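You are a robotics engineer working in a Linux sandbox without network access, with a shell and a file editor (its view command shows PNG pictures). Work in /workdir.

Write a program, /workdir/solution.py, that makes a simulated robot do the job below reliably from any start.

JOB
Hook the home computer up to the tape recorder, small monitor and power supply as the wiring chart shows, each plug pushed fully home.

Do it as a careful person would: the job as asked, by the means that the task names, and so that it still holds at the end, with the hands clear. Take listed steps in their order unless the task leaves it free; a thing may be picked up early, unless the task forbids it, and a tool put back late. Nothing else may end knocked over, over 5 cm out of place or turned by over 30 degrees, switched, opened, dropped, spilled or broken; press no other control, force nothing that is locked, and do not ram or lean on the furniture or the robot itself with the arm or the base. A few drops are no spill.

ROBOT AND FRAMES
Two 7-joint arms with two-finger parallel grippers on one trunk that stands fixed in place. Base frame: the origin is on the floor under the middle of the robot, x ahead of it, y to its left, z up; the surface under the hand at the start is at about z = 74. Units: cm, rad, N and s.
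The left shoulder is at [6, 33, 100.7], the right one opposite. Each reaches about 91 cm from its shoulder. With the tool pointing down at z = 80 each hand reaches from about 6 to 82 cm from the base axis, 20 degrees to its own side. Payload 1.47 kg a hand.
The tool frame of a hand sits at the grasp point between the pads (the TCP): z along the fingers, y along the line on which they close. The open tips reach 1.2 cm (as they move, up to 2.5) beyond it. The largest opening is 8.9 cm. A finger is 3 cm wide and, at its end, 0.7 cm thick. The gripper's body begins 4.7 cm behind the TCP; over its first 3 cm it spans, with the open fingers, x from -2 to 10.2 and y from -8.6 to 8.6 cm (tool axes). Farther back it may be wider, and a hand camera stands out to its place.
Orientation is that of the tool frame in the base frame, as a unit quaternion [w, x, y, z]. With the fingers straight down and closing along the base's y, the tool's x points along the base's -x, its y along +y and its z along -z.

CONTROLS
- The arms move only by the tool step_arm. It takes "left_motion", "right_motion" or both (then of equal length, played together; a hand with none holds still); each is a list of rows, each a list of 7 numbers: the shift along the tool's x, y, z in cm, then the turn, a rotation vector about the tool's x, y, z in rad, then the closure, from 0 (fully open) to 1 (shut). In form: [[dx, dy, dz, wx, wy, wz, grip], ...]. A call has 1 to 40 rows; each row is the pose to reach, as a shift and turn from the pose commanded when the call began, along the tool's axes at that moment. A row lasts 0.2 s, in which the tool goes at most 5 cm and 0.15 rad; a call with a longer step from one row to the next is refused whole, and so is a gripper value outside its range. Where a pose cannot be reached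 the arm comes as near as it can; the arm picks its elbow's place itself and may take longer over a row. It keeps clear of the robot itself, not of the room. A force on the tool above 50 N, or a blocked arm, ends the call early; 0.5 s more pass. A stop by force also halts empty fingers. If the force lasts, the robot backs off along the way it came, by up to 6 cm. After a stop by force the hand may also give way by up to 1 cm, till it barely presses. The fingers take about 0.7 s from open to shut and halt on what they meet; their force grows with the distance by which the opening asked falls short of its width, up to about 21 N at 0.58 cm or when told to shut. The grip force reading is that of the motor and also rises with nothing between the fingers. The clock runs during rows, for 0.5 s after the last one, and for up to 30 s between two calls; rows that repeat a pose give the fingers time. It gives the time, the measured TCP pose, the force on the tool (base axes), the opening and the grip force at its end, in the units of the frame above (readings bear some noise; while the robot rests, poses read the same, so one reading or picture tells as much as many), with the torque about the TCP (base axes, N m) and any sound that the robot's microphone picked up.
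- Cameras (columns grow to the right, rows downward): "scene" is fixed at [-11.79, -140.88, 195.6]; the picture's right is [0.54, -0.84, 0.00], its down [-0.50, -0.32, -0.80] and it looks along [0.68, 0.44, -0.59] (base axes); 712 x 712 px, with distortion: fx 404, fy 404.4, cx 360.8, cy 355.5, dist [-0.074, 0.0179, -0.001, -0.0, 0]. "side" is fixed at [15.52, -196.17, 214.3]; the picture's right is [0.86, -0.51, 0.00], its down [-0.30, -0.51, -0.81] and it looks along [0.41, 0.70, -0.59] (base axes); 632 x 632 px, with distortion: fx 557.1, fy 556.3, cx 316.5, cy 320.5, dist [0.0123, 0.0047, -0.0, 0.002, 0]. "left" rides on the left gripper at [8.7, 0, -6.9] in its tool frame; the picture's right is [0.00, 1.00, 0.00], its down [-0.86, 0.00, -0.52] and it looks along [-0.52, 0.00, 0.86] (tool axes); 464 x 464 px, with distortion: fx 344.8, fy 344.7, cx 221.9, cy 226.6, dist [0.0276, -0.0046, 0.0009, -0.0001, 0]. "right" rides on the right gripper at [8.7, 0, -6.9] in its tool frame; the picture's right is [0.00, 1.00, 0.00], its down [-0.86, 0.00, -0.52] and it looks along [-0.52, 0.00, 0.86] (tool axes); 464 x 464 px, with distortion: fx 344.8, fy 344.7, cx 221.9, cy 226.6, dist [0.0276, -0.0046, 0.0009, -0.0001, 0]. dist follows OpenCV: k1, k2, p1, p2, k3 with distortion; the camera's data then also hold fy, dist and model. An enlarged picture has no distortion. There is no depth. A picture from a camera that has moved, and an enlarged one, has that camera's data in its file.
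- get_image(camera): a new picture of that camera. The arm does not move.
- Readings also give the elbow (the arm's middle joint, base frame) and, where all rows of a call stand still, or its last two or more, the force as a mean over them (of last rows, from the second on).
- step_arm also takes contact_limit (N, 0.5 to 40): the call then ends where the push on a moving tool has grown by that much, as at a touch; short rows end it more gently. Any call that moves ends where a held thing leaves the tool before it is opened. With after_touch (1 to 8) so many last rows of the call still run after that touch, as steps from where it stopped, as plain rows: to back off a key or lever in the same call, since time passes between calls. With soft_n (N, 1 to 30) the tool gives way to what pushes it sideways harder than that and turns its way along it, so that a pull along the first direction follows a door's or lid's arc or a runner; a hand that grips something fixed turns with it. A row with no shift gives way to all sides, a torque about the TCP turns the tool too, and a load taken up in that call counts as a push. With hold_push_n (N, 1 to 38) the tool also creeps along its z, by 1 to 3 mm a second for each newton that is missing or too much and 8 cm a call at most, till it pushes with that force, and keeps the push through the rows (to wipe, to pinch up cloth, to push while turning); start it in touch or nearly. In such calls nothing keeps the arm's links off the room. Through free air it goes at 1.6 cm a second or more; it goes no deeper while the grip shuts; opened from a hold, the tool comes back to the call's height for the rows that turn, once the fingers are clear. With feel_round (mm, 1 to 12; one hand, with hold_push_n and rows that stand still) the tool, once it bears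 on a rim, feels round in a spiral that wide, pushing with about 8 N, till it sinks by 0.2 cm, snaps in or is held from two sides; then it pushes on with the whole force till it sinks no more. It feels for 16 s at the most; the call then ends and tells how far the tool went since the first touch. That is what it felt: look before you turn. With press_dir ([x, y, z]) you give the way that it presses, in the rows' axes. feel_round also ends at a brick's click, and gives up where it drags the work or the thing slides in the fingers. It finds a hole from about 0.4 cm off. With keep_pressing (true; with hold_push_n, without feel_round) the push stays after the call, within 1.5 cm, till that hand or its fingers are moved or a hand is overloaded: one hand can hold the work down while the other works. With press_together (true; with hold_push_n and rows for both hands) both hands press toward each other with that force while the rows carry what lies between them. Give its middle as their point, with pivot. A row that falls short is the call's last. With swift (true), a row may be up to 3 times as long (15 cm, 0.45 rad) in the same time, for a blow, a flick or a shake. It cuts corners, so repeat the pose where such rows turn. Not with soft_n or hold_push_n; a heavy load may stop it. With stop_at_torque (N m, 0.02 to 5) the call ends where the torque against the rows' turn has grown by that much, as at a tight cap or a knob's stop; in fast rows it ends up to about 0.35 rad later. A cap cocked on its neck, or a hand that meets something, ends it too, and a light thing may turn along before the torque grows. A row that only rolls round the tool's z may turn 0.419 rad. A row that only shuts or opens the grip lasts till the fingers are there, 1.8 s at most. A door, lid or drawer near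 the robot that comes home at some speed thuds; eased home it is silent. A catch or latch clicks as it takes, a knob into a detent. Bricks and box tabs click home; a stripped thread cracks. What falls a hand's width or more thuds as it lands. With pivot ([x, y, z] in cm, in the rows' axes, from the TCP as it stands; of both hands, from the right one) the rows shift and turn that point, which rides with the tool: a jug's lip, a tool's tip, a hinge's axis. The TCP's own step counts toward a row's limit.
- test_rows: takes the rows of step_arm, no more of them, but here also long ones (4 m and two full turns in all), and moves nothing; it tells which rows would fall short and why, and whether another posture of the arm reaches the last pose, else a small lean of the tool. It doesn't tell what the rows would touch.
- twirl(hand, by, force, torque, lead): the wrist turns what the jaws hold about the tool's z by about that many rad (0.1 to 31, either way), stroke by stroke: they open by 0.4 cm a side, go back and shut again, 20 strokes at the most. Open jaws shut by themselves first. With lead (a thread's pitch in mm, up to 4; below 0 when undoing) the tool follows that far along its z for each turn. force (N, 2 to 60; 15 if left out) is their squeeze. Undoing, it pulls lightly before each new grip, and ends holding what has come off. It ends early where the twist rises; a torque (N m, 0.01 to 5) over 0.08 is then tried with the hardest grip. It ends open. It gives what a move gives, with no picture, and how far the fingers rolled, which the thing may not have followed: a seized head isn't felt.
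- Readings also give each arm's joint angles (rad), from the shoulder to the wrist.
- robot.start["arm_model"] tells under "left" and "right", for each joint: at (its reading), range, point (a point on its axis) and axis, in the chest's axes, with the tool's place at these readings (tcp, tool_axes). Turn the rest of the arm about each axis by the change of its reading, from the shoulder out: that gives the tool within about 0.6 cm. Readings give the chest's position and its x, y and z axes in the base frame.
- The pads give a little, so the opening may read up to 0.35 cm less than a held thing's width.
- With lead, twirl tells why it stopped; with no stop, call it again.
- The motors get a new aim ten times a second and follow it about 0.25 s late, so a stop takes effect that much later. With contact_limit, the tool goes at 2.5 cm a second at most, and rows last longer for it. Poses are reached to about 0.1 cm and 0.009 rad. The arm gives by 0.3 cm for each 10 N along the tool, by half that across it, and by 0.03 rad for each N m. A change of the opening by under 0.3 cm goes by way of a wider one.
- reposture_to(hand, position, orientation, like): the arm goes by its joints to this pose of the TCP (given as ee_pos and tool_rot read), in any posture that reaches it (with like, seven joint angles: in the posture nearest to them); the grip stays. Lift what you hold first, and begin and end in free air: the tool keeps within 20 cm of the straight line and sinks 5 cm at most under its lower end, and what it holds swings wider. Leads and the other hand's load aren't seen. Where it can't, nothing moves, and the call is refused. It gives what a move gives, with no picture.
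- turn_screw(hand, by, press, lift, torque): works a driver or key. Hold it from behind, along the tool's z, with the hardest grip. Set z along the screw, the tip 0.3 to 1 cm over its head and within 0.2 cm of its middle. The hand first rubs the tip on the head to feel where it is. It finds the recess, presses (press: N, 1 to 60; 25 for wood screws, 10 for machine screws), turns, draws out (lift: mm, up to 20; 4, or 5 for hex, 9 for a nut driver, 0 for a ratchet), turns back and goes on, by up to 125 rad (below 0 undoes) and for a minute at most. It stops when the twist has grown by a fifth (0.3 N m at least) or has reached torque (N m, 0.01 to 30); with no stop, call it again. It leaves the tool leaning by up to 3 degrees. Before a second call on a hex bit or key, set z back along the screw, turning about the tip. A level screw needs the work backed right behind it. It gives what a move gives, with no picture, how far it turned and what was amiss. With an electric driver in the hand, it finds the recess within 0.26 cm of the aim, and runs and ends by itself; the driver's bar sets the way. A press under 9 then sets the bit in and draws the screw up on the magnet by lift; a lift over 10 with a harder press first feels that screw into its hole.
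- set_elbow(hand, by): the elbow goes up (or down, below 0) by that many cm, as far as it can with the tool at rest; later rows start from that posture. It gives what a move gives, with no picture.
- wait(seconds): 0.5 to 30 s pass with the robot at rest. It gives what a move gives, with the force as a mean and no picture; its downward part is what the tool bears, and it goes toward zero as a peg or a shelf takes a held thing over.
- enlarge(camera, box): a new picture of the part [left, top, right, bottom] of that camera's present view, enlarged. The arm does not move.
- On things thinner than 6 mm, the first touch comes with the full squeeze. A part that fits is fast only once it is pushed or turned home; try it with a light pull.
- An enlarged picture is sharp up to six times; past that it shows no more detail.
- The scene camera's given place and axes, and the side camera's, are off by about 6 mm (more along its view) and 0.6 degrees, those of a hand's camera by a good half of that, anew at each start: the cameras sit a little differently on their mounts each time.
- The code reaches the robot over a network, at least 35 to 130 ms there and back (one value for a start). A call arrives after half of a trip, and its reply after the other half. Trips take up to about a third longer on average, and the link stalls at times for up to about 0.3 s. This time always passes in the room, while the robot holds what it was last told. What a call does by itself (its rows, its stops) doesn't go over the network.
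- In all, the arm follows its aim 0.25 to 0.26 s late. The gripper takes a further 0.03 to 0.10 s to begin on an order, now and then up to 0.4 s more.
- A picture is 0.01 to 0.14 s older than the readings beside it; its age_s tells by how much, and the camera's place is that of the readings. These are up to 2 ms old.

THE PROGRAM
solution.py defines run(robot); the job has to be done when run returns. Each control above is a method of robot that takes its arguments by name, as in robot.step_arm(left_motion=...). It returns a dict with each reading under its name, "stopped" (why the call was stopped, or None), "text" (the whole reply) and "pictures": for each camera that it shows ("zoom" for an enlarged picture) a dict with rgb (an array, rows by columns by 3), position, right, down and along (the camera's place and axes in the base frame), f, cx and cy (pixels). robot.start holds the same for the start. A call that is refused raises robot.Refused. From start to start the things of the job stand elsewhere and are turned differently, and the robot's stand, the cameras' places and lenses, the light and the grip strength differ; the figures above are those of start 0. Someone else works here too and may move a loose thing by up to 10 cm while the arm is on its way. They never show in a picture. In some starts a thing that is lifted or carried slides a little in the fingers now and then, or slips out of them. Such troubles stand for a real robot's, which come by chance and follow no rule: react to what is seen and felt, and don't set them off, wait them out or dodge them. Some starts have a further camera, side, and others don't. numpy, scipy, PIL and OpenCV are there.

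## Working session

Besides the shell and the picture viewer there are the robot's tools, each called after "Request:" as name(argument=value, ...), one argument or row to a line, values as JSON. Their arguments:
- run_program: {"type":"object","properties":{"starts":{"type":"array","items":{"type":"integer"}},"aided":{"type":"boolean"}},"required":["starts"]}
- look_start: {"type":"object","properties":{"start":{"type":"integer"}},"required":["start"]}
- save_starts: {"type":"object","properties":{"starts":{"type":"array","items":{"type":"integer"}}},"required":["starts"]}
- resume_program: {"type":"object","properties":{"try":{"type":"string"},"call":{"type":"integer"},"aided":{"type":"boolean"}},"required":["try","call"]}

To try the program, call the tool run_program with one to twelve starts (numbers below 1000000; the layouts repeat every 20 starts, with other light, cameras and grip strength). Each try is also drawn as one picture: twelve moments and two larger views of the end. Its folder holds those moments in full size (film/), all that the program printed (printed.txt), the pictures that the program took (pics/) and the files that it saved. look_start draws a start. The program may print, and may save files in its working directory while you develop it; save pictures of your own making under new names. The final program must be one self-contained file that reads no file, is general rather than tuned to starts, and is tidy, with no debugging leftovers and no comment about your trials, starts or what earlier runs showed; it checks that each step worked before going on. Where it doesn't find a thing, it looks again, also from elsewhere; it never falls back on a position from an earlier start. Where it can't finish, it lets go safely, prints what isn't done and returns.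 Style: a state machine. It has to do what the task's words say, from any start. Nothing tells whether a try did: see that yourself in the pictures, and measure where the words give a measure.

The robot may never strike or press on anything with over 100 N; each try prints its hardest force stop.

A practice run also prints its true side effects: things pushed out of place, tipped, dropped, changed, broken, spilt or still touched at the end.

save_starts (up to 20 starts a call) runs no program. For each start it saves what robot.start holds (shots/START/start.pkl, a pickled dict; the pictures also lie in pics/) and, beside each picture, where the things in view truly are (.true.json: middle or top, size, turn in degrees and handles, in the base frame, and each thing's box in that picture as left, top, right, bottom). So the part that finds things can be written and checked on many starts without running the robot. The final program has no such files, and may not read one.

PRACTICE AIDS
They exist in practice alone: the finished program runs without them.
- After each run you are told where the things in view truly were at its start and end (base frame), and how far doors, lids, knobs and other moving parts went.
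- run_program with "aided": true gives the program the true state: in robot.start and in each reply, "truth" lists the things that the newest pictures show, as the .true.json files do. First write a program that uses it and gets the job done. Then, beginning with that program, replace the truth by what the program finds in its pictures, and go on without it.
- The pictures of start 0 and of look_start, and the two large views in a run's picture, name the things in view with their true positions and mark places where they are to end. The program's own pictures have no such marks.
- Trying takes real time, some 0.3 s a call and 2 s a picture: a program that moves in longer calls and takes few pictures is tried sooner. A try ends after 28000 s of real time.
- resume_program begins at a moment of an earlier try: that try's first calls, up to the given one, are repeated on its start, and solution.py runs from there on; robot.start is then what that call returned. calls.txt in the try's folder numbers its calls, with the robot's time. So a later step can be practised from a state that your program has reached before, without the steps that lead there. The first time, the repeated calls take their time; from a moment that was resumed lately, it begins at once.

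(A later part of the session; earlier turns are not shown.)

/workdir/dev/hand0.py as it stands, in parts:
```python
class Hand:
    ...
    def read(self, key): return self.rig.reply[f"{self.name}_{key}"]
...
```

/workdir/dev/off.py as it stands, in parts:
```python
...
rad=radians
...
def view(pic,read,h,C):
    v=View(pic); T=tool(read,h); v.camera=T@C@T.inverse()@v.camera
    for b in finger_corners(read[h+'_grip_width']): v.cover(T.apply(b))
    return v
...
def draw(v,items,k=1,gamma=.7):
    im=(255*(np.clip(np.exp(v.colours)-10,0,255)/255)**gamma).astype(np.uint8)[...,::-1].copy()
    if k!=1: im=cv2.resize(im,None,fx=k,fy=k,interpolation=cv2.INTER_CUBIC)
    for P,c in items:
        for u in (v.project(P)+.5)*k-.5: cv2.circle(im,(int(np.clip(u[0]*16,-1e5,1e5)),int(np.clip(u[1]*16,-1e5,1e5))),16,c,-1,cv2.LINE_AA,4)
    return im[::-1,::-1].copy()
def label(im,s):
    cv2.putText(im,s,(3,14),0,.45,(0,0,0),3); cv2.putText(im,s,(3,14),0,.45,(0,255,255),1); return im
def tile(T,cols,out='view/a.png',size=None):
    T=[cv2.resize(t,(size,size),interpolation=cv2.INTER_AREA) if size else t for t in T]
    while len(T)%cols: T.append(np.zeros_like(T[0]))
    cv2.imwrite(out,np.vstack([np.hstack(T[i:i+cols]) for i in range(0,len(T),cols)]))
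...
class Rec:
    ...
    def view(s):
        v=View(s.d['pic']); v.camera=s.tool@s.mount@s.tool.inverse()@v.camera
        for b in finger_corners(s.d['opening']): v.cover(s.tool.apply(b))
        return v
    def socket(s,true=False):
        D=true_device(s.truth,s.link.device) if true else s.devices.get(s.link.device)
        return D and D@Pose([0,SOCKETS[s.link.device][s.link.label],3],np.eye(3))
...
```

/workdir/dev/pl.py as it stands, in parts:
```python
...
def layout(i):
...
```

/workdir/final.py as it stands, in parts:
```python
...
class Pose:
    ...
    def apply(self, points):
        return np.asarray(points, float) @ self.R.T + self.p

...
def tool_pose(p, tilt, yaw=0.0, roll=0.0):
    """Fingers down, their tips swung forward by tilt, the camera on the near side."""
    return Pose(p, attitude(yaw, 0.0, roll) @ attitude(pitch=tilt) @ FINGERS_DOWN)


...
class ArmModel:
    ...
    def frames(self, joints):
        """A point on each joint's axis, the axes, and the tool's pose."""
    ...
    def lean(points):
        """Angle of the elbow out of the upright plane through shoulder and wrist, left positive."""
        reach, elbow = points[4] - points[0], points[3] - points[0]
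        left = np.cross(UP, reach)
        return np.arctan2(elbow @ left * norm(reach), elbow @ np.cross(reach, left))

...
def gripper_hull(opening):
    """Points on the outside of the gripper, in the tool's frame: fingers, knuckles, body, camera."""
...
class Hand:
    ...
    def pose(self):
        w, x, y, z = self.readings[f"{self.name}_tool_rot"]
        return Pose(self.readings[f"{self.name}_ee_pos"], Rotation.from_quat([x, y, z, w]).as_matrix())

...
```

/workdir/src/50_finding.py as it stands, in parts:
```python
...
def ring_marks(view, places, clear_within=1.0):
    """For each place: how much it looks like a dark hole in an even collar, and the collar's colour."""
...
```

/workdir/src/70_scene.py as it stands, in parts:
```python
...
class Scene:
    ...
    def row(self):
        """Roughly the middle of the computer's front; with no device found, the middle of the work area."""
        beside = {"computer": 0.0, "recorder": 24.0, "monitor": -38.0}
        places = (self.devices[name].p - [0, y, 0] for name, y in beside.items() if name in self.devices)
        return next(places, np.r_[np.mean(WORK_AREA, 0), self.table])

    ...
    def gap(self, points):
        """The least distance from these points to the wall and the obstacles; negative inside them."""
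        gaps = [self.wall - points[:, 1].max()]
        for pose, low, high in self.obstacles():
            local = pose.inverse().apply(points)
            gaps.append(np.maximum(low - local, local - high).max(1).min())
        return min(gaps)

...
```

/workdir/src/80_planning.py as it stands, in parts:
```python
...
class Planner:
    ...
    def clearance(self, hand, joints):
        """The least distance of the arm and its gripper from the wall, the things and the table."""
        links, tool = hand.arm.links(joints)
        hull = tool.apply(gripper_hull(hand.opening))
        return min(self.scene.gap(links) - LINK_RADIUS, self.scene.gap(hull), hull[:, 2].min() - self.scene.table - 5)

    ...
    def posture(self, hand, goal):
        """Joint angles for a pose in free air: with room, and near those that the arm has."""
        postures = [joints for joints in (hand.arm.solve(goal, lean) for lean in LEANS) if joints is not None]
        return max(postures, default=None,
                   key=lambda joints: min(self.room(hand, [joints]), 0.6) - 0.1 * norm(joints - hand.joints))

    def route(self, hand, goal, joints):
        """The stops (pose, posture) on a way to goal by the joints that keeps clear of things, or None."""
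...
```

```bash
cd /workdir; grep -v '^   #' runs/009_start1/printed.txt | cut -c1-260 | head -230
```

```text
FIRST_LOOK None call 0 t 0 rt 0
   calib left True [-0.04 -0.12  0.03]
   v000   devices 0.9s rec [58.45 35.55 74.  ] 2.0 (err [0.09 0.12 0.  ] -0.0) q0.59; com [58.18 10.18 74.  ] 0.8 (err [ 0.13 -0.05  0.  ] -0.2) q0.41
   wall 50.151804130886745
   calib right True [0.04 0.26 0.23]
   v001   devices 0.8s rec [58.45 35.55 74.  ] 2.0 (err [0.09 0.12 0.  ] -0.0) q0.59; com [57.85 10.37 74.  ] 0.5 (err [-0.19  0.15  0.  ] -0.5) q0.45; mon [ 56.69 -27.91  74.  ] -2.3 (err [0.07 0.14 0.  ] 0.7) q0.44
   wall 50.151804130886745
SURVEY None call 0 t 0 rt 7
   calib left True [-0.03 -0.13  0.04]
   v002   v003   v004   devices 3.5s rec [58.35 35.58 74.  ] 1.6 (err [-0.    0.16  0.  ] -0.4) q0.62; com [58.12 10.26 74.  ] 0.5 (err [0.06 0.04 0.  ] -0.5) q0.46; mon [ 56.69 -27.91  74.  ] -2.3 (err [0.07 0.14 0.  ] 0.7) q0.44
   wall 50.58063469631004
   plugs 4.0s black 
   plugs 4.0s red [46.38 14.23 74.6 ] 20.9 (err [-0.13  0.09  0.  ] 1.9) q1.74; [38.83 36.4  74.6 ] 17.9 (err [-0.13 -0.05  0.  ] -1.1) q1.70
   plugs 4.0s white [49.08 33.96 74.6 ] -13.7 (err [0.   0.05 0.  ] 0.3) q1.73; [46.12 22.29 74.6 ] -13.7 (err [-0.03 -0.03  0.  ] 0.3) q1.59
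   plugs 4.0s yellow 
   calib right True [0.04 0.25 0.22]
   v005   v006   v007   devices 4.1s rec [58.35 35.58 74.  ] 1.6 (err [-0.    0.16  0.  ] -0.4) q0.62; com [57.85 10.38 74.  ] 0.7 (err [-0.2   0.16  0.  ] -0.3) q0.52; mon [ 56.69 -27.82  74.  ] -2.3 (err [0.06 0.23 0.  ] 0.7) q0.42
   wall 50.58063469631004
   plugs 4.5s black [50.3  -0.28 74.6 ] 2.0 (err [-0.4   0.07  0.  ] -1.0) q2.04
   plugs 4.5s red [46.21 14.28 74.6 ] 17.1 (err [-0.27  0.19  0.  ] -1.9) q1.82; [38.83 36.4  74.6 ] 17.9 (err [-0.13 -0.05  0.  ] -1.1) q1.70
   plugs 4.5s white [49.08 33.96 74.6 ] -13.7 (err [0.   0.05 0.  ] 0.3) q1.73; [46.12 22.29 74.6 ] -13.7 (err [-0.03 -0.03  0.  ] 0.3) q1.59
   plugs 4.5s yellow [ 41.99 -23.32  74.6 ] -6.7 (err [-0.32  0.15  0.  ] 2.3) q1.83; [46.68  7.26 74.6 ] -11.4 (err [-0.31  0.03  0.  ] -2.4) q1.82
   calib right True [0.05 0.25 0.22]
   v008   v009   v010   devices 2.3s rec [58.35 35.58 74.  ] 1.6 (err [-0.    0.16  0.  ] -0.4) q0.62; com [57.83 10.37 74.  ] 0.8 (err [-0.22  0.15  0.  ] -0.2) q0.45; mon [ 56.71 -27.99  74.  ] -2.7 (err [0.09 0.07 0.  ] 0.3) q0.55
   wall 50.58063469631004
   plugs 2.6s black [50.24 -0.38 74.6 ] 2.5 (err [-0.46 -0.03  0.  ] -0.5) q2.07
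   plugs 2.6s red [46.21 14.28 74.6 ] 17.1 (err [-0.27  0.19  0.  ] -1.9) q1.82; [38.83 36.4  74.6 ] 17.9 (err [-0.13 -0.05  0.  ] -1.1) q1.70
   plugs 2.6s white [49.08 33.96 74.6 ] -13.7 (err [0.   0.05 0.  ] 0.3) q1.73; [46.12 22.29 74.6 ] -13.7 (err [-0.03 -0.03  0.  ] 0.3) q1.59
   plugs 2.6s yellow [46.68  7.26 74.6 ] -11.4 (err [-0.31  0.03  0.  ] -2.4) q1.82; [ 42.04 -23.43  74.6 ] -10.0 (err [-0.26  0.05  0.  ] -1.0) q1.80; [ 29.51 -17.29  74.6 ] -84.6 (err [-13.59   4.16   0.  ] -75.6) q0.79
TOUCH_TABLE None call 12 t 29 rt 72
CHOOSE None call 17 t 50 rt 94
   plan 0.3s ('left', array([6., 0., 0.]), (2.5, 0.35), -42, True)
APPROACH white/recorder/EAR call 17 t 50 rt 95
   v011   track ['[58.33 35.54 74.  ] 2.2 (err [-0.03  0.12  0.  ] 0.2)']
   plugs 0.6s white [49.09 33.95 74.6 ] -13.8 (err [0.02 0.04 0.  ] 0.2) q1.73; [43.71 23.23 74.6 ] 153.6 (err [-2.6  0.3  0. ] 167.6) q1.16
GRASP white/recorder/EAR call 22 t 57 rt 105
   v012   refit 0.2s [49.07 33.96 74.6 ] -14.0 (err [-0.01  0.05  0.  ] -0.0) m 0.43 shift [-0.02  0.    0.  ] pitch 0.0 roll 0
   v013   refit 1.6s [49.16 33.92 74.6 ] -14.0 (err [0.09 0.03 0.  ] -0.0) m 0.46 shift [0.1  0.04 0.01] pitch 0.7 roll 0
   held [49.11 33.93 74.64] -14.0 (err [0.04 0.03 0.04] -0.0)
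CARRY white/recorder/EAR call 27 t 65 rt 118
   v014   track ['[58.33 35.54 74.  ] 2.2 (err [-0.03  0.12  0.  ] 0.2)']
AIM white/recorder/EAR call 30 t 74 rt 142
   v015   ring [58.53 32.57 77.  ] [0.09 0.02 0.  ] true err [0.07 0.14 0.  ]
   refit 0.3s [55.41 32.39 76.28] 2.0 (err [-0.09  0.06  0.  ] -0.0 tp -1) m 0.56 shift [-0.06  0.   -0.  ] pitch -0.5 roll -0
   held [55.47 32.4  76.28] 2.1 (err [-0.03  0.05  0.  ] 0.1 tp -1)
PUSH white/recorder/EAR call 31 t 74 rt 144
RELEASE white/recorder/EAR call 42 t 87 rt 177
VERIFY white/recorder/EAR call 45 t 91 rt 184
   v016   track ['[58.35 35.59 74.  ] 1.0 (err [-0.    0.16  0.  ] -1.0)']
   v017   refit 0.8s [58.34 32.54 77.  ] 1.6 (err [-0.06  0.    0.02] -0.4 tp -1) m 0.43 shift [ 0.24 -0.05  0.  ] pitch 0.0 roll -0
   seated [-0.06 -0.05  0.  ]
The white plug is in the recorder's EAR socket.
   TRUE gap [array([-0.06,  0.12, -0.02])] snap True
CHOOSE white/recorder/EAR call 47 t 91 rt 188
   plan 0.4s ('left', array([  0., 180.,   0.]), (2.2, -0.2), -55, False)
APPROACH white/computer/EAR call 47 t 91 rt 188
   v018   track ['[57.83 10.37 74.  ] 0.8 (err [-0.22  0.15  0.  ] -0.2)']
   plugs 0.8s white [46.19 21.68 74.6 ] -31.3 (err [-0.08  0.08  0.  ] 0.7) q1.47
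CHOOSE white/computer/EAR call 52 t 98 rt 200
   plan 0.4s ('left', array([6., 0., 0.]), (2.5, 0.35), -55, True)
APPROACH white/computer/EAR call 52 t 98 rt 200
   v019   track ['[58.13 10.25 74.  ] -0.2 (err [0.08 0.03 0.  ] -1.2)']
   plugs 0.7s white [46.21 21.66 74.6 ] -32.2 (err [-0.05  0.08  0.  ] -0.2) q1.59
GRASP white/computer/EAR call 57 t 105 rt 212
   v020   refit 0.2s [46.16 21.67 74.6 ] -32.0 (err [-0.1   0.06  0.  ] 0.0) m 0.42 shift [-0.05 -0.02  0.  ] pitch 0.0 roll 0
   v021   refit 1.8s [46.34 21.65 74.6 ] -31.6 (err [ 0.11  0.05 -0.  ] 0.4) m 0.41 shift [ 0.16  0.04 -0.  ] pitch 1.1 roll 2
   held [46.26 21.7  74.67] -31.6 (err [0.02 0.05 0.07] 0.4)
CARRY white/computer/EAR call 62 t 112 rt 228
   v022   track ['[58.13 10.25 74.  ] -0.2 (err [0.08 0.03 0.  ] -1.2)']
AIM white/computer/EAR call 65 t 122 rt 260
   v023   ring [58.01 20.81 77.  ] [-0.15  0.05  0.  ] true err [0.14 0.09 0.  ]
   refit 0.4s [55.2  20.7  76.27] -0.6 (err [-0.    0.03  0.09] 0.4 tp -1) m 0.50 shift [-0.07  0.01 -0.  ] pitch -0.3 roll 1
   held [55.27 20.7  76.27] -0.3 (err [0.07 0.02 0.1 ] 0.7 tp -1)
PUSH white/computer/EAR call 66 t 122 rt 261
RELEASE white/computer/EAR call 77 t 136 rt 299
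VERIFY white/computer/EAR call 80 t 140 rt 307
   v024   track ['[58.19 10.3  74.  ] -0.1 (err [ 0.04 -0.1   0.  ] -0.1)']
   v025   refit 0.8s [58.08 20.91 77.  ] -0.2 (err [-0.02  0.01  0.02] -0.2 tp -1) m 0.42 shift [0.17 0.11 0.  ] pitch 0.0 roll 3
   seated [-0.13  0.11  0.  ]
The white plug is in the computer's EAR socket.
   TRUE gap [array([-0.05,  0.  , -0.02])] snap True
CHOOSE white/computer/EAR call 82 t 140 rt 310
   plan 0.3s ('left', array([6., 0., 0.]), (2.5, 0.35), -65, True)
APPROACH red/recorder/MIC call 82 t 140 rt 310
   v026   track ['[58.35 35.59 74.  ] 1.0 (err [-0.    0.16  0.  ] -1.0)']
   plugs 0.6s red [46.21 14.28 74.6 ] 17.1 (err [-0.27  0.19  0.  ] -1.9) q1.82; [38.84 36.42 74.6 ] 18.9 (err [-0.11 -0.04  0.  ] -0.1) q1.68
GRASP red/recorder/MIC call 86 t 146 rt 320
   v027   refit 0.2s [38.92 36.47 74.6 ] 19.0 (err [-0.02 -0.01  0.  ] -0.0) m 0.43 shift [0.1  0.03 0.  ] pitch 0.0 roll 0
   v028   refit 1.9s [38.97 36.53 74.6 ] 19.1 (err [ 0.05  0.03 -0.02] 0.1 tp 1) m 0.38 shift [0.07 0.04 0.  ] pitch 1.1 roll 1
   held [38.89 36.51 74.67] 19.1 (err [-0.03  0.03  0.05] 0.1 tp 1)
CARRY red/recorder/MIC call 91 t 153 rt 337
   v029   track ['[58.35 35.59 74.  ] 1.0 (err [-0.    0.16  0.  ] -1.0)']
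AIM red/recorder/MIC call 94 t 166 rt 376
   v030   ring [58.33 38.55 77.  ] [ 0.04 -0.04  0.  ] true err [0.08 0.13 0.  ]
   refit 0.4s [55.44 38.54 76.29] 1.3 (err [-0.06  0.02  0.01] 0.3 tp -1) m 0.48 shift [ 0.03 -0.01  0.  ] pitch -0.2 roll 0
   held [55.42 38.55 76.29] 1.1 (err [-0.08  0.03  0.01] 0.1 tp -1)
PUSH red/recorder/MIC call 95 t 166 rt 377
RELEASE red/recorder/MIC call 108 t 182 rt 423
VERIFY red/recorder/MIC call 111 t 186 rt 434
   v031   track ['[58.51 35.87 74.  ] 1.5 (err [0.06 0.06 0.  ] 0.5)']
   v032   refit 0.8s [58.41 38.97 77.  ] 1.3 (err [0.01 0.05 0.  ] 0.3) m 0.47 shift [0.27 0.09 0.  ] pitch 0.0 roll 3
   seated [-0.03  0.09  0.  ]
The red plug is in the recorder's MIC socket.
   TRUE gap [array([0.  , 0.11, 0.  ])] snap True
CHOOSE red/recorder/MIC call 113 t 186 rt 437
   plan 2.1s ('right', array([6., 0., 0.]), (2.5, 0.35), -12, True)
APPROACH red/computer/MIC call 113 t 186 rt 439
   REFUSED reposture_to it found no way there; nothing moved
CHOOSE red/computer/MIC call 117 t 194 rt 452
   plan 3.3s ('right', array([6., 0., 0.]), (2.5, 0.35), 10, True)
APPROACH red/computer/MIC call 117 t 194 rt 456
   v033   track ['[58.24 10.32 74.  ] -0.1 (err [ 0.09 -0.08  0.  ] -0.1)']
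   plugs 0.5s red [46.65 13.35 74.6 ] -18.0 (err [-0.    0.02  0.  ] 0.0) q1.87
CHOOSE red/computer/MIC call 120 t 203 rt 471
   plan 0.2s ('left', array([6., 0., 0.]), (2.5, 0.35), -65, True)
APPROACH red/computer/MIC call 120 t 203 rt 471
   v034   track ['[58.36 10.46 74.  ] 0.0 (err [0.21 0.06 0.  ] 0.0)']
   plugs 0.7s red [46.64 13.42 74.6 ] -18.2 (err [-0.03  0.09  0.  ] -0.2) q1.91
GRASP red/computer/MIC call 125 t 213 rt 486
   v035   refit 0.2s [46.65 13.42 74.6 ] -18.2 (err [-0.01  0.09  0.  ] -0.2) m 0.47 shift [ 0.01 -0.    0.  ] pitch 0.0 roll 0
   v036   refit 1.8s [46.7  13.47 74.6 ] -18.1 (err [0.04 0.06 0.  ] -0.1) m 0.38 shift [0.03 0.06 0.  ] pitch 0.4 roll 1
   held [46.66 13.48 74.64] -18.1 (err [-0.    0.06  0.04] -0.1)
CARRY red/computer/MIC call 130 t 221 rt 502
   v037   track ['[58.36 10.46 74.  ] 0.0 (err [0.21 0.06 0.  ] 0.0)']
AIM red/computer/MIC call 133 t 230 rt 532
   v038   ring [58.26 13.9  77.  ] [-0.1  -0.05  0.  ] true err [0.11 0.   0.  ]
   refit 0.3s [55.49 13.9  76.3 ] -0.4 (err [-0.01 -0.   -0.  ] -0.4) m 0.42 shift [ 0.04 -0.04  0.  ] pitch -0.3 roll -0
   held [55.45 13.94 76.3 ] -0.1 (err [-0.05  0.04  0.  ] -0.1)
PUSH red/computer/MIC call 134 t 230 rt 535
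RELEASE red/computer/MIC call 145 t 244 rt 570
VERIFY red/computer/MIC call 148 t 248 rt 578
   v039   track ['[58.2  10.32 74.  ] 0.1 (err [ 0.05 -0.08  0.  ] 0.1)']
   v040   seated None
   v041   track ['[58.17 10.33 74.  ] -0.1 (err [ 0.02 -0.07  0.  ] -0.1)']
   plugs 0.3s red [57.87 14.05 74.6 ] 2.2 (err [-0.19  0.15 -2.38] 2.2 tp -1) q0.91
   TRUE gap [array([-0.05,  0.  , -0.02])] snap True
CHOOSE red/computer/MIC call 152 t 250 rt 584
   plan 0.1s None
CHOOSE red/computer/MIC call 152 t 250 rt 584
   plan 1.0s ('right', array([6., 0., 0.]), (2.5, 0.35), 25, True)
APPROACH yellow/computer/VIDEO call 152 t 250 rt 585
   v042   track ['[58.19 10.43 74.  ] -0.1 (err [0.04 0.03 0.  ] -0.1)']
   plugs 0.8s yellow [46.91  7.23 74.6 ] -8.6 (err [-0.08  0.04  0.  ] 0.4) q1.88; [ 42.04 -23.43  74.6 ] -10.0 (err [-0.26  0.05  0.  ] -1.0) q1.80; [ 29.51 -17.29  74.6 ] -84.6 (err [-13.59   4.16   0.  ] -75.6) q0.79
GRASP yellow/computer/VIDEO call 156 t 258 rt 598
   v043   refit 0.2s [46.91  7.23 74.6 ] -8.7 (err [-0.08  0.04  0.  ] 0.3) m 0.45 shift [-0.01 -0.    0.  ] pitch 0.0 roll 0
   v044   refit 1.6s [47.    7.26 74.61] -8.7 (err [ 0.02 -0.02  0.01] 0.3) m 0.42 shift [ 0.09  0.   -0.  ] pitch 0.8 roll 1
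   held [46.94  7.27 74.66] -8.7 (err [-0.04 -0.02  0.06] 0.3)
CARRY yellow/computer/VIDEO call 161 t 266 rt 614
   v045   track ['[58.21 10.44 74.  ] 0.1 (err [0.06 0.04 0.  ] 0.1)']
AIM yellow/computer/VIDEO call 164 t 276 rt 647
   v046   ring [58.17  6.89 77.  ] [-0.05 -0.05  0.  ] true err [ 0.02 -0.01  0.  ]
   refit 0.3s [55.75  6.97 76.27] 0.1 (err [-0.05 -0.03  0.07] 0.1) m 0.45 shift [-0.01  0.02  0.  ] pitch -0.0 roll 0
   held [55.77  6.95 76.27] 0.1 (err [-0.03 -0.05  0.07] 0.1)
PUSH yellow/computer/VIDEO call 165 t 276 rt 649
RELEASE yellow/computer/VIDEO call 179 t 292 rt 698
VERIFY yellow/computer/VIDEO call 182 t 296 rt 706
   v047   track ['[58.73 10.39 74.  ] 0.1 (err [0.08 0.27 0.  ] -0.9)']
   v048   refit 0.9s [58.73  6.62 76.9 ] -0.6 (err [ 0.03  0.05 -0.07] 0.4 tp -1) m 0.47 shift [ 0.29 -0.27 -0.1 ] pitch -0.3 roll 13
   seated [-0.01 -0.27 -0.1 ]
The yellow plug is in the computer's VIDEO socket.
   TRUE gap [array([-0.01, -0.05, -0.02])] snap True
CHOOSE yellow/computer/VIDEO call 184 t 296 rt 710
   plan 0.9s ('right', array([21.,  0.,  0.]), (2.5, 0.25), -12, True)
APPROACH yellow/monitor/VIDEO call 184 t 296 rt 711
   v049   track ['[ 56.71 -27.99  74.  ] -2.7 (err [0.09 0.07 0.  ] 0.3)']
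   plugs 0.7s yellow [ 42.06 -23.79  74.6 ] -20.8 (err [-0.18  0.03  0.  ] -0.8) q1.92; [ 29.51 -17.29  74.6 ] -84.6 (err [-14.19   1.85   0.  ] -64.6) q0.79
GRASP yellow/monitor/VIDEO call 188 t 305 rt 724
   v050   refit 0.3s [ 42.11 -23.76  74.6 ] -20.2 (err [-0.15  0.08  0.  ] -0.2) m 0.48 shift [0.03 0.04 0.  ] pitch 0.0 roll 0
   v051   refit 1.5s [ 42.14 -23.7   74.6 ] -20.7 (err [-0.1   0.05 -0.  ] -0.7) m 0.40 shift [0.01 0.07 0.  ] pitch 0.5 roll 0
   held [ 42.06 -23.67  74.64] -20.7 (err [-0.18  0.05  0.04] -0.7)
CARRY yellow/monitor/VIDEO call 193 t 313 rt 738
   v052   track ['[ 56.98 -28.06  74.  ] -1.9 (err [0.36 0.01 0.  ] 1.1)']
AIM yellow/monitor/VIDEO call 196 t 324 rt 774
   v053   ring [ 56.96 -21.86  77.  ] [-0.22  0.2   0.  ] true err [0.03 0.2  0.  ]
   refit 0.7s [ 54.7  -22.06  76.29] -1.6 (err [-0.1  -0.04  0.01] -0.6 tp -1) m 0.44 shift [ 0.07 -0.06  0.  ] pitch -1.4 roll -1
   held [ 54.64 -22.    76.29] -1.8 (err [-0.16  0.02  0.01] -0.8 tp -1)
PUSH yellow/monitor/VIDEO call 197 t 324 rt 776
RELEASE yellow/monitor/VIDEO call 207 t 336 rt 812
VERIFY yellow/monitor/VIDEO call 210 t 340 rt 821
   v054   track ['[ 56.84 -28.03  74.  ] -2.7 (err [0.12 0.02 0.  ] 0.3)']
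   v055   refit 0.8s [ 57.05 -21.86  76.94] -1.8 (err [-0.15 -0.01 -0.06] 0.2) m 0.48 shift [ 0.22  0.18 -0.06] pitch -0.3 roll -3
   seated [-0.08  0.18 -0.06]
The yellow plug is in the monitor's VIDEO socket.
   TRUE gap [array([0.16, 0.22, 0.  ])] snap True
CHOOSE yellow/monitor/VIDEO call 212 t 340 rt 824
SURVEY red/computer/MIC call 212 t 340 rt 824
   calib left True [-0.04 -0.12  0.05]
   v056   v057   v058   devices 3.4s rec [58.56 35.99 74.  ] 0.8 (err [0.11 0.18 0.  ] -0.2) q0.55; com [58.88 10.53 74.  ] 1.3 (err [0.24 0.4  0.  ] 0.3) q0.45; mon [ 56.84 -28.03  74.  ] -2.7 (err [0.12 0.02 0.  ] 0.3) q0.55
   wall 50.59402990316621
   plugs 1.8s black [50.24 -0.38 74.6 ] 2.5 (err [-0.46 -0.03  0.  ] -0.5) q2.07
   plugs 1.8s red 
   calib right True [0.04 0.26 0.22]
   v059   v060   v061   devices 1.4s rec [58.56 35.99 74.  ] 0.8 (err [0.11 0.18 0.  ] -0.2) q0.55; com [75.35 13.44 74.  ] 0.8 (err [16.76  3.03  0.  ] -0.2) q0.47; mon [ 56.65 -27.93  74.  ] -2.7 (err [-0.07  0.12  0.  ] 0.3) q0.40
   wall 50.59402990316621
   plugs 2.6s black [50.26 -0.34 74.6 ] 2.2 (err [-0.44  0.01  0.  ] -0.8) q2.01; [71.95 -2.66 74.6 ] -88.8 (err [21.1  -3.44  0.  ] -91.8) q0.82
   plugs 2.6s red [61.12 15.09 74.6 ] -0.4 (err [ 2.54  1.43 -2.4 ] -1.4) q1.70
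CHOOSE red/computer/MIC call 223 t 356 rt 859
   plan 6.5s ('left', array([ 20., -12.,   0.]), (2.7666666666666666, 0.35), -42, True)
APPROACH red/computer/MIC call 223 t 356 rt 866
DEV ABORT
FINISH red/computer/MIC call 223 t 356 rt 866
Not done: the red plug into the computer's MIC socket.
Not done: the black plug into the computer's POWER socket.
END calls 223 rt 866
```

```bash
cd /workdir; cat dev/off.py; grep -v '^   #' runs/009_start2/printed.txt | cut -c1-240 | head -50
```

```text
import glob,os,pickle,json,time,sys
for f in sorted(glob.glob('/workdir/src/[0-8]*.py')): exec(open(f).read())
rad=radians
np.set_printoptions(precision=2,suppress=True,linewidth=160)
I=Pose([0,0,0],np.eye(3))
def tool(r,h):
    w,x,y,z=r[h+'_tool_rot']; return Pose(r[h+'_ee_pos'],Rotation.from_quat([x,y,z,w]).as_matrix())
def load(f): return pickle.load(open(f,'rb'))
def calib(pic,read,h):
    v=View(pic); v.camera=tool(read,h).inverse()@v.camera
    return fit([v],finger_outline,I,[.25,.25,.3,.005,.005,.005],[.2,.08,.03])[0].inverse()
def view(pic,read,h,C):
    v=View(pic); T=tool(read,h); v.camera=T@C@T.inverse()@v.camera
    for b in finger_corners(read[h+'_grip_width']): v.cover(T.apply(b))
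    return v
def true_plugs(truth,col):
    return [Pose(np.array(t['centre'])+attitude(rad(t['yaw']+90),rad(t['tilt']-90))[:,0]*(3.8-t['size'][2]/2),attitude(rad(t['yaw']+90),rad(t['tilt']-90))) for t in truth if t['name']==col+' plug']
def draw(v,items,k=1,gamma=.7):
    im=(255*(np.clip(np.exp(v.colours)-10,0,255)/255)**gamma).astype(np.uint8)[...,::-1].copy()
    if k!=1: im=cv2.resize(im,None,fx=k,fy=k,interpolation=cv2.INTER_CUBIC)
    for P,c in items:
        for u in (v.project(P)+.5)*k-.5: cv2.circle(im,(int(np.clip(u[0]*16,-1e5,1e5)),int(np.clip(u[1]*16,-1e5,1e5))),16,c,-1,cv2.LINE_AA,4)
    return im[::-1,::-1].copy()
def label(im,s):
    cv2.putText(im,s,(3,14),0,.45,(0,0,0),3); cv2.putText(im,s,(3,14),0,.45,(0,255,255),1); return im
def tile(T,cols,out='view/a.png',size=None):
    T=[cv2.resize(t,(size,size),interpolation=cv2.INTER_AREA) if size else t for t in T]
    while len(T)%cols: T.append(np.zeros_like(T[0]))
    cv2.imwrite(out,np.vstack([np.hstack(T[i:i+cols]) for i in range(0,len(T),cols)]))
NAMES={'recorder':'tape recorder','computer':'home computer','monitor':'small monitor','supply':'power supply'}
def true_device(truth,n):
    for t in truth or []:
        if t['name']==NAMES[n]:
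            yw=rad(t['yaw']+90); return Pose(np.array([*t['centre'][:2],74.])-heading(yw)*(t['size'][1]/2-(0.7 if n=='monitor' else 0)),attitude(yw))
def startview(i,h):
    s=load(f'shots/{i}/start.pkl'); return view(s['pictures'][h],s,h,Pose(*load(f'shots/{i}/{h}_cal.pkl')))
def alltruth(i): return [t for f in glob.glob(f'shots/{i}/pics/*.true.json') for t in json.load(open(f))['things']]
class Rec:
    def __init__(s,f):
        d=s.d=load(f); s.f=f; s.name=f.split('/')[-2][:3]+'/'+f[-7:-4]; s.state=d['state']; s.link=d['link'] and Link(*d['link']); s.tool=Pose(*d['tool']); s.mount=Pose(*d['mount'])
        s.truth=[t for v in d['truth'].values() for t in v]; s.zoom='dist' not in d['pic']; s.hand=d['hand']
        s.held=d['held'] and Pose(*d['held']); s.plug=d['plug'] and Pose(*d['plug'])
        s.devices={k:Pose(*v) for k,v in (d['devices'] or {}).items()}; s.filled=[Link(*l) for l in d['filled'] or []]
    def view(s):
        v=View(s.d['pic']); v.camera=s.tool@s.mount@s.tool.inverse()@v.camera
        for b in finger_corners(s.d['opening']): v.cover(s.tool.apply(b))
        return v
    def socket(s,true=False):
        D=true_device(s.truth,s.link.device) if true else s.devices.get(s.link.device)
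        return D and D@Pose([0,SOCKETS[s.link.device][s.link.label],3],np.eye(3))
def recs(pat,state=None,zoom=None):
    for f in sorted(glob.glob(f'runs/{pat}/v*.pkl')):
        r=Rec(f)
        if (state is None or r.state in state.split()) and (zoom is None or r.zoom==zoom): yield r
FIRST_LOOK None call 0 t 0 rt 0
   calib left True [ 0.21  0.05 -0.06]
   v000   devices 1.1s com [49.25  2.98 74.  ] -0.4 (err [-0.3  -7.02  0.  ] -0.4) q0.33; mon [62.4  -7.16 74.  ] -1.6 (err [18.33 20.78  0.  ] -3.6) q0.33
   wall None
   calib right True [-0.16 -0.17 -0.06]
   v001   devices 1.0s com [49.34  9.95 74.  ] -0.0 (err [-0.21 -0.05  0.  ] -0.0) q0.39; mon [ 44.86 -28.5   74.  ] 2.0 (err [0.06 0.06 0.  ] 0.0) q0.40
   wall None
SURVEY None call 0 t 0 rt 7
   route left [ 32.    32.95 100.  ] None
   calib right True [-0.16 -0.16 -0.07]
   v002   v003   v004   devices 4.0s com [49.34  9.96 74.  ] 0.1 (err [-0.21 -0.04  0.  ] 0.1) q0.51; mon [ 44.95 -28.52  74.  ] 2.5 (err [0.14 0.04 0.  ] 0.5) q0.44
   wall None
   plugs 2.3s black [42.46  0.43 74.6 ] -0.3 (err [-0.34 -0.07  0.  ] -0.3) q2.02
   plugs 2.3s red 
   plugs 2.3s white 
   plugs 2.3s yellow [39.02  5.66 74.6 ] -14.2 (err [-0.23 -0.1   0.  ] -2.2) q1.80
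   calib right True [-0.16 -0.16 -0.08]
   v005   v006   v007   devices 2.1s com [49.34  9.96 74.  ] 0.3 (err [-0.21 -0.04  0.  ] 0.3) q0.44; mon [ 44.93 -28.56  74.  ] 2.3 (err [ 0.12 -0.    0.  ] 0.3) q0.54
   wall None
   plugs 1.2s black [42.46  0.43 74.6 ] -0.3 (err [-0.34 -0.07  0.  ] -0.3) q2.02
   plugs 1.2s red 
   plugs 1.2s white 
   plugs 1.2s yellow [39.02  5.66 74.6 ] -14.2 (err [-0.23 -0.1   0.  ] -2.2) q1.80; [ 32.76 -24.69  74.6 ] -12.6 (err [-0.18 -0.14  0.  ] -0.6) q1.71
   route left [ 32.    32.96 100.  ] None
   calib right True [-0.16 -0.17 -0.06]
   v008   v009   v010   devices 2.0s com [49.49  9.99 74.  ] 0.1 (err [-0.06 -0.01  0.  ] 0.1) q0.50; mon [64.    5.44 74.  ] -0.2 (err [20.37 33.31  0.  ] -2.2) q0.51
   wall None
   plugs 3.0s black [42.63  0.46 74.6 ] -0.4 (err [-0.17 -0.04  0.  ] -0.4) q2.01
   plugs 3.0s red [40.41 18.77 74.6 ] 7.3 (err [-0.29 -0.06  0.  ] -0.7) q1.82
   plugs 3.0s white 
   plugs 3.0s yellow [ 32.89 -24.68  74.6 ] -10.6 (err [-0.06 -0.11  0.  ] 1.4) q1.79; [39.13  5.71 74.6 ] -13.6 (err [-0.14 -0.03  0.  ] -1.6) q1.70
   calib right True [-0.13 -0.16 -0.06]
   v011   v012   v013   devices 2.1s com [49.49  9.99 74.  ] 0.1 (err [-0.06 -0.01  0.  ] 0.1) q0.50; mon [64.    5.44 74.  ] -0.2 (err [20.37 33.31  0.  ] -2.2) q0.51
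   wall None
   plugs 2.6s black [42.63  0.46 74.6 ] -0.4 (err [-0.17 -0.04  0.  ] -0.4) q2.01; [ 44.88 -26.5   74.6 ] 98.0 (err [  2.08 -27.     0.  ] 98.0) q0.85; [ 44.93 -31.77  74.6 ] -93.7 (err [  2.13 -32.27   0.  ] -93.7) q0.76; [ 44.27 -34.73  7
   plugs 2.6s red [40.41 18.77 74.6 ] 7.3 (err [-0.29 -0.06  0.  ] -0.7) q1.82
   plugs 2.6s white 
   plugs 2.6s yellow [ 32.83 -24.65  74.6 ] -12.4 (err [-0.13 -0.09  0.  ] -0.4) q1.74; [39.13  5.71 74.6 ] -13.6 (err [-0.14 -0.03  0.  ] -1.6) q1.70
   route left [ 35.49  23.99 100.  ] None
   calib right True [-0.17 -0.15 -0.07]
   v014   v015   v016   devices 2.3s com [49.4  10.05 74.  ] 0.2 (err [-0.15  0.05  0.  ] 0.2) q0.50; mon [ 44.99 -28.48  74.  ] 2.4 (err [0.18 0.08 0.  ] 0.4) q0.48
   wall None
   plugs 1.5s black [42.55  0.45 74.6 ] 0.0 (err [-0.25 -0.05  0.  ] 0.0) q1.95
   plugs 1.5s red [40.41 18.77 74.6 ] 7.3 (err [-0.29 -0.06  0.  ] -0.7) q1.82
   plugs 1.5s white 
   plugs 1.5s yellow [ 32.84 -24.67  74.6 ] -10.5 (err [-0.11 -0.11  0.  ] 1.5) q1.74; [39.16  5.84 74.6 ] -9.4 (err [-0.13  0.1   0.  ] 2.6) q1.72
   calib right True [-0.16 -0.18 -0.05]
   v017   v018   v019   devices 2.5s com [49.4  10.05 74.  ] 0.2 (err [-0.15  0.05  0.  ] 0.2) q0.50; mon [ 44.96 -28.6   74.  ] 2.3 (err [ 0.16 -0.03  0.  ] 0.3) q0.46
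   wall None
   plugs 1.1s black [42.55  0.45 74.6 ] 0.0 (err [-0.25 -0.05  0.  ] 0.0) q1.95
```

```bash
cd /workdir; export OMP_NUM_THREADS=1 OPENBLAS_NUM_THREADS=1; cat > dev/a1.py <<'E'
exec(open('dev/off.py').read())
T=[]
for f in ['009_start1/v040','009_start1/v059','009_start1/v060','009_start2/v008','009_start2/v009','009_start2/v000']:
    r=Rec('runs/'+f+'.pkl'); v=r.view()
    T.append(label(draw(v,[]),f))
tile(T,3,size=464)
r=Rec('runs/009_start1/v040.pkl'); v=r.view(); s=r.socket()
spots = s.apply([[x, y, 0] for x in np.arange(-0.4, 0.5, 0.1) for y in np.arange(-0.4, 0.5, 0.1)])
m=ring_marks(v, spots, 0.3)[0]; print(m.reshape(9,9))
E
python3 dev/a1.py
```

```text
[[-0.26 -0.33 -0.5  -0.3  -0.45 -0.33 -0.45 -0.39 -0.42]
 [-0.32 -0.29 -0.4  -0.36 -0.47 -0.29 -0.47 -0.35 -0.32]
 [-0.41 -0.38 -0.45 -0.46 -0.51 -0.32 -0.53 -0.44 -0.38]
 [-0.46 -0.41 -0.66 -0.68 -0.84 -0.73 -0.84 -0.7  -0.67]
 [-0.55 -0.5  -0.62 -0.84 -1.03 -0.9  -0.95 -0.72 -0.62]
 [-0.53 -0.53 -0.6  -0.74 -0.87 -0.71 -0.82 -0.78 -0.68]
 [-0.43 -0.44 -0.46 -0.57 -0.64 -0.33 -0.63 -0.54 -0.55]
 [-0.44 -0.3  -0.19 -0.22 -0.11 -0.07 -0.18 -0.2  -0.25]
 [-0.44 -0.27 -0.08  0.02  0.27  0.22  0.1  -0.06 -0.13]]
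```

View /workdir/view/a.png

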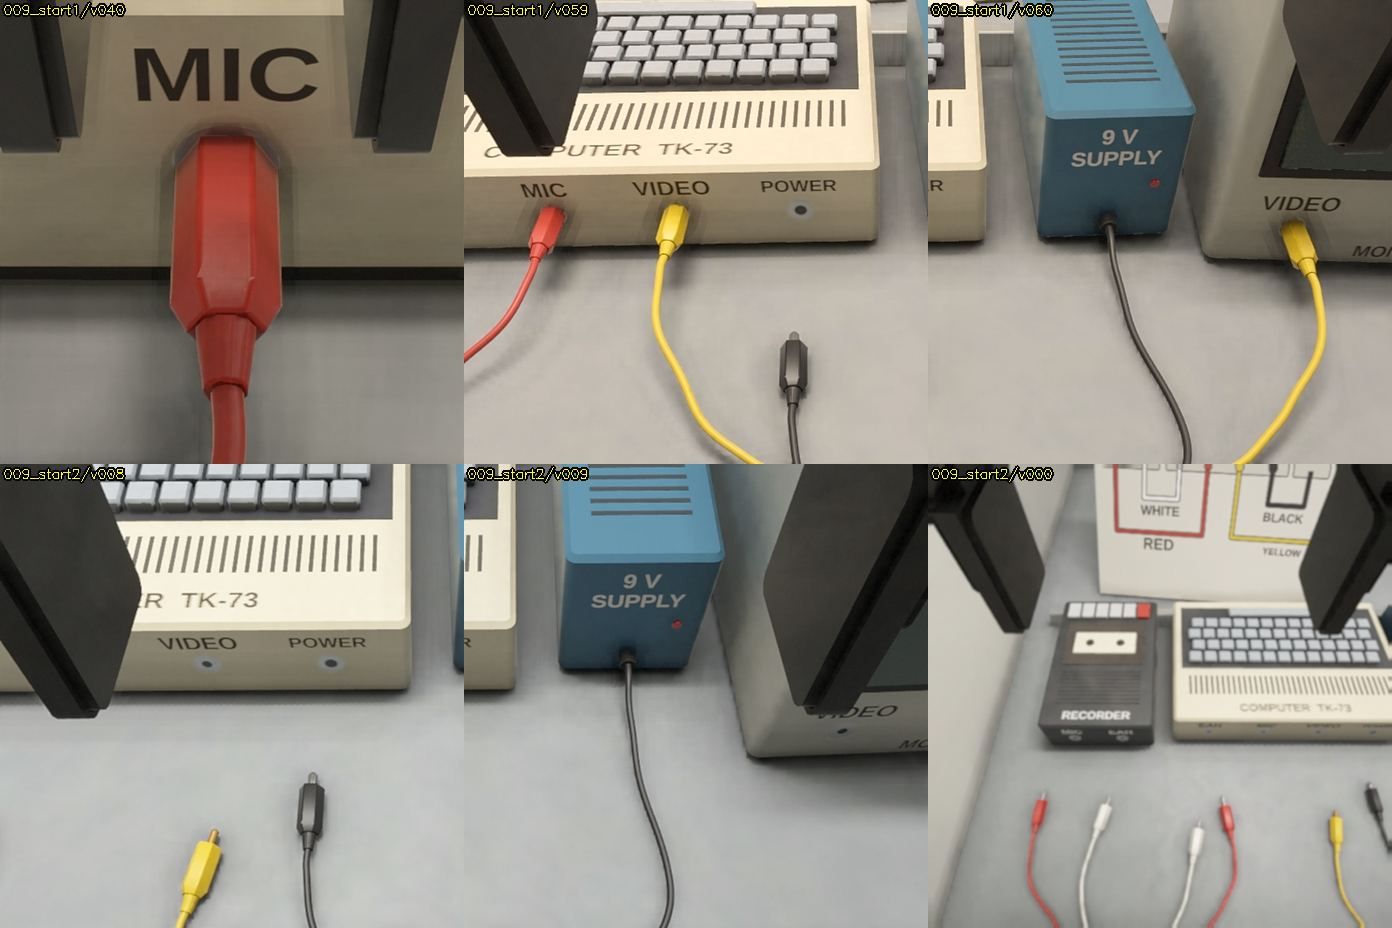

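```bash
cd /workdir; export OMP_NUM_THREADS=1 OPENBLAS_NUM_THREADS=1; cat dev/pl.py; cat > dev/a2.py <<'E'
exec(open('dev/pl.py').read())
for i in range(20):
    scene,hands,pl=layout(i)
    out=[]
    for wall in (scene.seen_wall,None):
        scene.seen_wall=wall
        for h in hands:
            links,tool=h.arm.links(h.joints); hull=tool.apply(gripper_hull(h.opening))
            out.append('%s c %.1f'%(h.name[0],pl.clearance(h,h.joints)))
        h=hands[0]; row=scene.row()
        goal=tool_pose([max(32,row[0]-24),min(row[1]+23,scene.wall-15),100],rad(12))
        j=pl.posture(h,goal); r=pl.route(h,goal,j)
        out.append('wall %.1f route %s'%(scene.wall,r and len(r)))
    print(i,hands[0].pose.p,out)
E
python3 dev/a2.py
```

```text
exec(open('dev/off.py').read())
class H:
    def __init__(s,name,st):
        s.name=name; s.side=1 if name=='left' else -1
        s.arm=ArmModel(st['arm_model'][name],Pose(st['chest position'],np.array(st['chest axes']).T),s.side); s.joints=np.array(st[name+'_joint angles']); s.opening=2.5
def layout(i):
    st=load(f'shots/{i}/start.pkl'); tr=list({(t['name'],tuple(t['centre'])):t for t in alltruth(i)}.values())
    sc=Scene(74.); sup=true_device(tr,'supply')
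    if sup is None and true_device(tr,'recorder'): sup=true_device(tr,'recorder').shifted([2,-46,0])
    for n,dy in (('computer',21.5),('recorder',46),('monitor',-17)):
        d=true_device(tr,n)
        if d is None and sup is not None: d=Pose(sup.p+[-1,dy,0],np.eye(3))
        if d is not None: sc.devices[n]=d
    c=sc.row()
    if not sc.devices: c=np.array([69.,10,74])
    for n,dy in (('computer',0),('recorder',24.5),('monitor',-38)):
        if n not in sc.devices: sc.devices[n]=Pose(c+[0,dy,0],np.eye(3))
    sc.seen_wall=50.3+5*round((sc.devices['computer'].p[1]-10)/5)
    for c in PINS: sc.plugs[c]=[Sighting(p,1) for p in true_plugs(tr,c)]
    hands=[H(n,st) for n in ('left','right')]
    return sc,hands,Planner(sc,hands)Traceback (most recent call last):
  File "/workdir/dev/a2.py", line 14, in <module>
    print(i,hands[0].pose.p,out)
            ^^^^^^^^^^^^^
AttributeError: 'H' object has no attribute 'pose'
```

```bash
cd /workdir; export OMP_NUM_THREADS=1 OPENBLAS_NUM_THREADS=1; sed -i 's/hands\[0\].pose.p/hands[0].arm.frames(hands[0].joints)[2].p/' dev/a2.py; sed -i 's/    out=\[\]/    out=[]\n    for h in hands: h.opening=8.87/' dev/a2.py; python3 dev/a2.py
```

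```text
0 [ 40.72  21.96 110.05] ['l c 0.7', 'r c 17.3', 'wall 50.3 route 1', 'l c -0.6', 'r c 17.3', 'wall 49.0 route None']
1 [ 40.54  30.39 105.65] ['l c 10.2', 'r c 10.5', 'wall 50.3 route 1', 'l c 9.1', 'r c 10.5', 'wall 49.2 route 1']
2 [ 38.66  25.47 109.77] ['l c 0.2', 'r c 7.4', 'wall 50.3 route 1', 'l c -1.1', 'r c 7.4', 'wall 49.0 route None']
3 [ 54.28  35.96 100.51] ['l c 5.8', 'r c 18.5', 'wall 50.3 route 1', 'l c 4.4', 'r c 18.5', 'wall 49.0 route 1']
4 [ 50.01  40.15 106.77] ['l c 1.6', 'r c 12.1', 'wall 50.3 route None', 'l c 0.8', 'r c 12.1', 'wall 49.6 route None']
5 [ 45.19  28.68 104.16] ['l c 0.4', 'r c 17.1', 'wall 50.3 route 1', 'l c -0.9', 'r c 17.1', 'wall 49.0 route None']
6 [ 46.07  28.04 102.36] ['l c 1.2', 'r c 17.6', 'wall 50.3 route 1', 'l c -0.2', 'r c 17.6', 'wall 48.9 route 1']
7 [ 39.58  23.96 110.2 ] ['l c 0.4', 'r c 4.2', 'wall 50.3 route 1', 'l c -1.2', 'r c 4.2', 'wall 48.7 route None']
8 [ 51.28  40.36 100.4 ] ['l c 0.1', 'r c 9.9', 'wall 50.3 route 1', 'l c -1.2', 'r c 9.9', 'wall 49.0 route None']
9 [ 41.38  20.76 101.9 ] ['l c 1.3', 'r c 17.5', 'wall 50.3 route 1', 'l c -0.2', 'r c 17.5', 'wall 48.8 route 1']
10 [ 39.55  24.01 111.23] ['l c 0.1', 'r c 24.7', 'wall 50.3 route 1', 'l c -1.2', 'r c 24.7', 'wall 49.0 route None']
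11 [ 38.42  25.86 106.12] ['l c 0.2', 'r c 24.6', 'wall 50.3 route 1', 'l c -1.1', 'r c 24.6', 'wall 49.0 route 1']
12 [ 48.42  40.08 101.87] ['l c 1.6', 'r c 12.0', 'wall 50.3 route 2', 'l c 0.3', 'r c 12.0', 'wall 49.0 route 2']
13 [ 40.94  38.64 105.65] ['l c 8.1', 'r c 9.6', 'wall 55.3 route 1', 'l c 6.1', 'r c 9.6', 'wall 53.3 route 1']
14 [ 39.35  24.31 109.59] ['l c 0.1', 'r c 6.5', 'wall 50.3 route 1', 'l c -1.8', 'r c 6.5', 'wall 48.4 route None']
15 [ 37.07  37.32 107.28] ['l c 14.4', 'r c 17.8', 'wall 60.3 route 1', 'l c 13.3', 'r c 17.8', 'wall 59.2 route 1']
16 [ 36.44  39.01 109.92] ['l c 7.7', 'r c 4.0', 'wall 55.3 route 1', 'l c 6.4', 'r c 4.0', 'wall 54.0 route 1']
17 [ 41.72  30.28 106.15] ['l c 2.5', 'r c 4.6', 'wall 55.3 route 1', 'l c 1.2', 'r c 4.6', 'wall 54.0 route 1']
18 [ 38.17  26.18 110.17] ['l c 1.0', 'r c 11.2', 'wall 50.3 route 1', 'l c -0.3', 'r c 11.2', 'wall 49.0 route 1']
19 [ 41.91  28.67 101.69] ['l c 11.2', 'r c 13.6', 'wall 50.3 route 1', 'l c 9.9', 'r c 13.6', 'wall 49.0 route 1']
```

```bash
cd /workdir; export OMP_NUM_THREADS=1 OPENBLAS_NUM_THREADS=1; cat > dev/a2.py <<'E'
exec(open('dev/pl.py').read())
for i in (0,2,4,5,8,12,14):
    scene,hands,pl=layout(i)
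    h=hands[0]; h.opening=8.87; row=scene.row()
    goal=tool_pose([max(32,row[0]-24),min(row[1]+23,scene.wall-15),100],rad(12))
    j=pl.posture(h,goal)
    print(i,h.joints,np.degrees(h.arm.lean(h.arm.frames(h.joints)[0])).round(),'->',j,np.degrees(h.arm.lean(h.arm.frames(j)[0])).round())
    cs=[]
    for q in np.linspace(h.joints,j,14):
        links,tool=h.arm.links(q); hull=tool.apply(gripper_hull(h.opening))
        cs.append((scene.gap(links)-6,scene.gap(hull),tool.p[1]))
    print(np.array(cs).T.round(1))
E
python3 dev/a2.py
```

```text
0 [ 0.45 -0.38 -0.11  2.03 -0.04  1.49 -2.79] 4.0 -> [-1.4  -1.04  1.    2.33  0.96  1.41  2.39] -65.0
[[ 0.7  1.3  2.4  4.   6.   8.5  9.8 11.3 12.8 14.4 15.7 16.9 17.6 16.5]
 [19.8 19.2 20.6 20.2 19.8 19.3 17.8 17.5 17.3 14.6 13.5 12.2 11.9  8.7]
 [22.  22.3 22.6 22.7 22.7 22.7 22.8 23.1 23.6 24.4 25.7 27.6 30.  33. ]]
2 [ 0.34 -0.48 -0.09  2.12 -0.04  1.5  -2.87] 4.0 -> [-0.94 -1.26  0.59  2.69  0.69  1.49  2.45] -65.0
[[ 0.2  0.7  1.7  3.   4.7  6.2  7.2  8.4  9.7 11.  12.5 14.  15.4 16.2]
 [16.2 15.7 17.2 16.8 16.3 15.4 13.7 13.4 13.3 10.8 10.1  9.7 10.4  8.7]
 [25.5 25.9 26.3 26.5 26.7 26.9 27.1 27.4 27.7 28.3 29.1 30.1 31.4 33. ]]
4 [ 1.09  1.09 -2.07  1.79  0.96  1.89  2.22] -81.0 -> [-0.5  -0.93  0.36  2.68  0.37  1.18  2.78] -28.0
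[[10.2  1.5 -4.6 -8.3 -9.9 -9.8 -8.7 -6.9 -4.9 -3.2 -1.   1.9  5.3  9. ]
 [ 1.6 -4.2 -6.8 -8.  -7.3 -5.5 -3.1 -0.6  1.7  3.9  5.9  7.9  8.3  8.2]
 [40.2 44.5 46.2 45.7 43.8 41.3 38.5 36.1 34.  32.5 31.5 31.2 31.9 33.6]]
5 [ 0.45 -0.3  -0.29  2.12 -0.09  1.31 -2.95] 7.0 -> [-1.39 -1.04  0.99  2.34  0.95  1.41  2.39] -65.0
[[ 0.4  0.8  1.7  3.1  4.4  5.5  7.   8.7 10.7 12.6 14.4 16.  17.2 16.5]
 [13.  12.7 14.2 14.  13.8 13.6 12.6 13.  13.3 11.4 11.1 10.7 11.1  8.7]
 [28.7 28.8 28.8 28.7 28.5 28.1 27.8 27.5 27.4 27.5 28.1 29.1 30.8 33. ]]
8 [-0.53 -0.06  0.36  2.    0.02  1.2   2.96] -1.0 -> [-0.61 -1.11  0.43  2.72  0.47  1.31  2.68] -42.0
[[ 0.1  1.1  2.   3.   4.   5.   5.9  6.8  7.7  8.6  9.4 10.2 10.9 11.6]
 [ 1.4  2.2  3.   3.8  4.6  5.3  6.   6.6  7.1  7.6  8.   8.3  8.6  8.7]
 [40.4 39.5 38.6 37.8 37.1 36.3 35.7 35.1 34.5 34.1 33.7 33.4 33.1 33. ]]
12 [-1.53 -0.49  1.15  2.04  0.46  1.34  2.6 ] -32.0 -> [-0.94 -1.26  0.59  2.69  0.69  1.49  2.45] -65.0
[[ 6.7  8.   9.3 10.5 11.7 12.7 13.6 14.2 14.8 15.2 15.6 15.9 16.1 16.2]
 [ 1.6  2.2  2.8  3.3  3.8  4.3  4.8  5.3  5.9  6.4  7.   7.5  8.1  8.7]
 [40.1 39.5 39.1 38.6 38.1 37.6 37.1 36.6 36.1 35.5 34.9 34.3 33.7 33. ]]
14 [ 0.39 -0.45 -0.1   2.1  -0.04  1.49 -2.84] 4.0 -> [-0.91 -1.26  0.59  2.69  0.69  1.48  2.48] -65.0
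[[ 0.1  0.5  1.3  2.5  4.1  6.   7.1  8.2  9.5 10.9 12.3 13.8 15.2 16.6]
 [17.4 16.8 18.1 17.6 17.  16.2 14.4 14.1 14.  11.4 10.8 10.4 11.1  9.3]
 [24.3 24.9 25.3 25.7 25.9 26.1 26.3 26.6 27.  27.6 28.4 29.4 30.7 32.4]]
```

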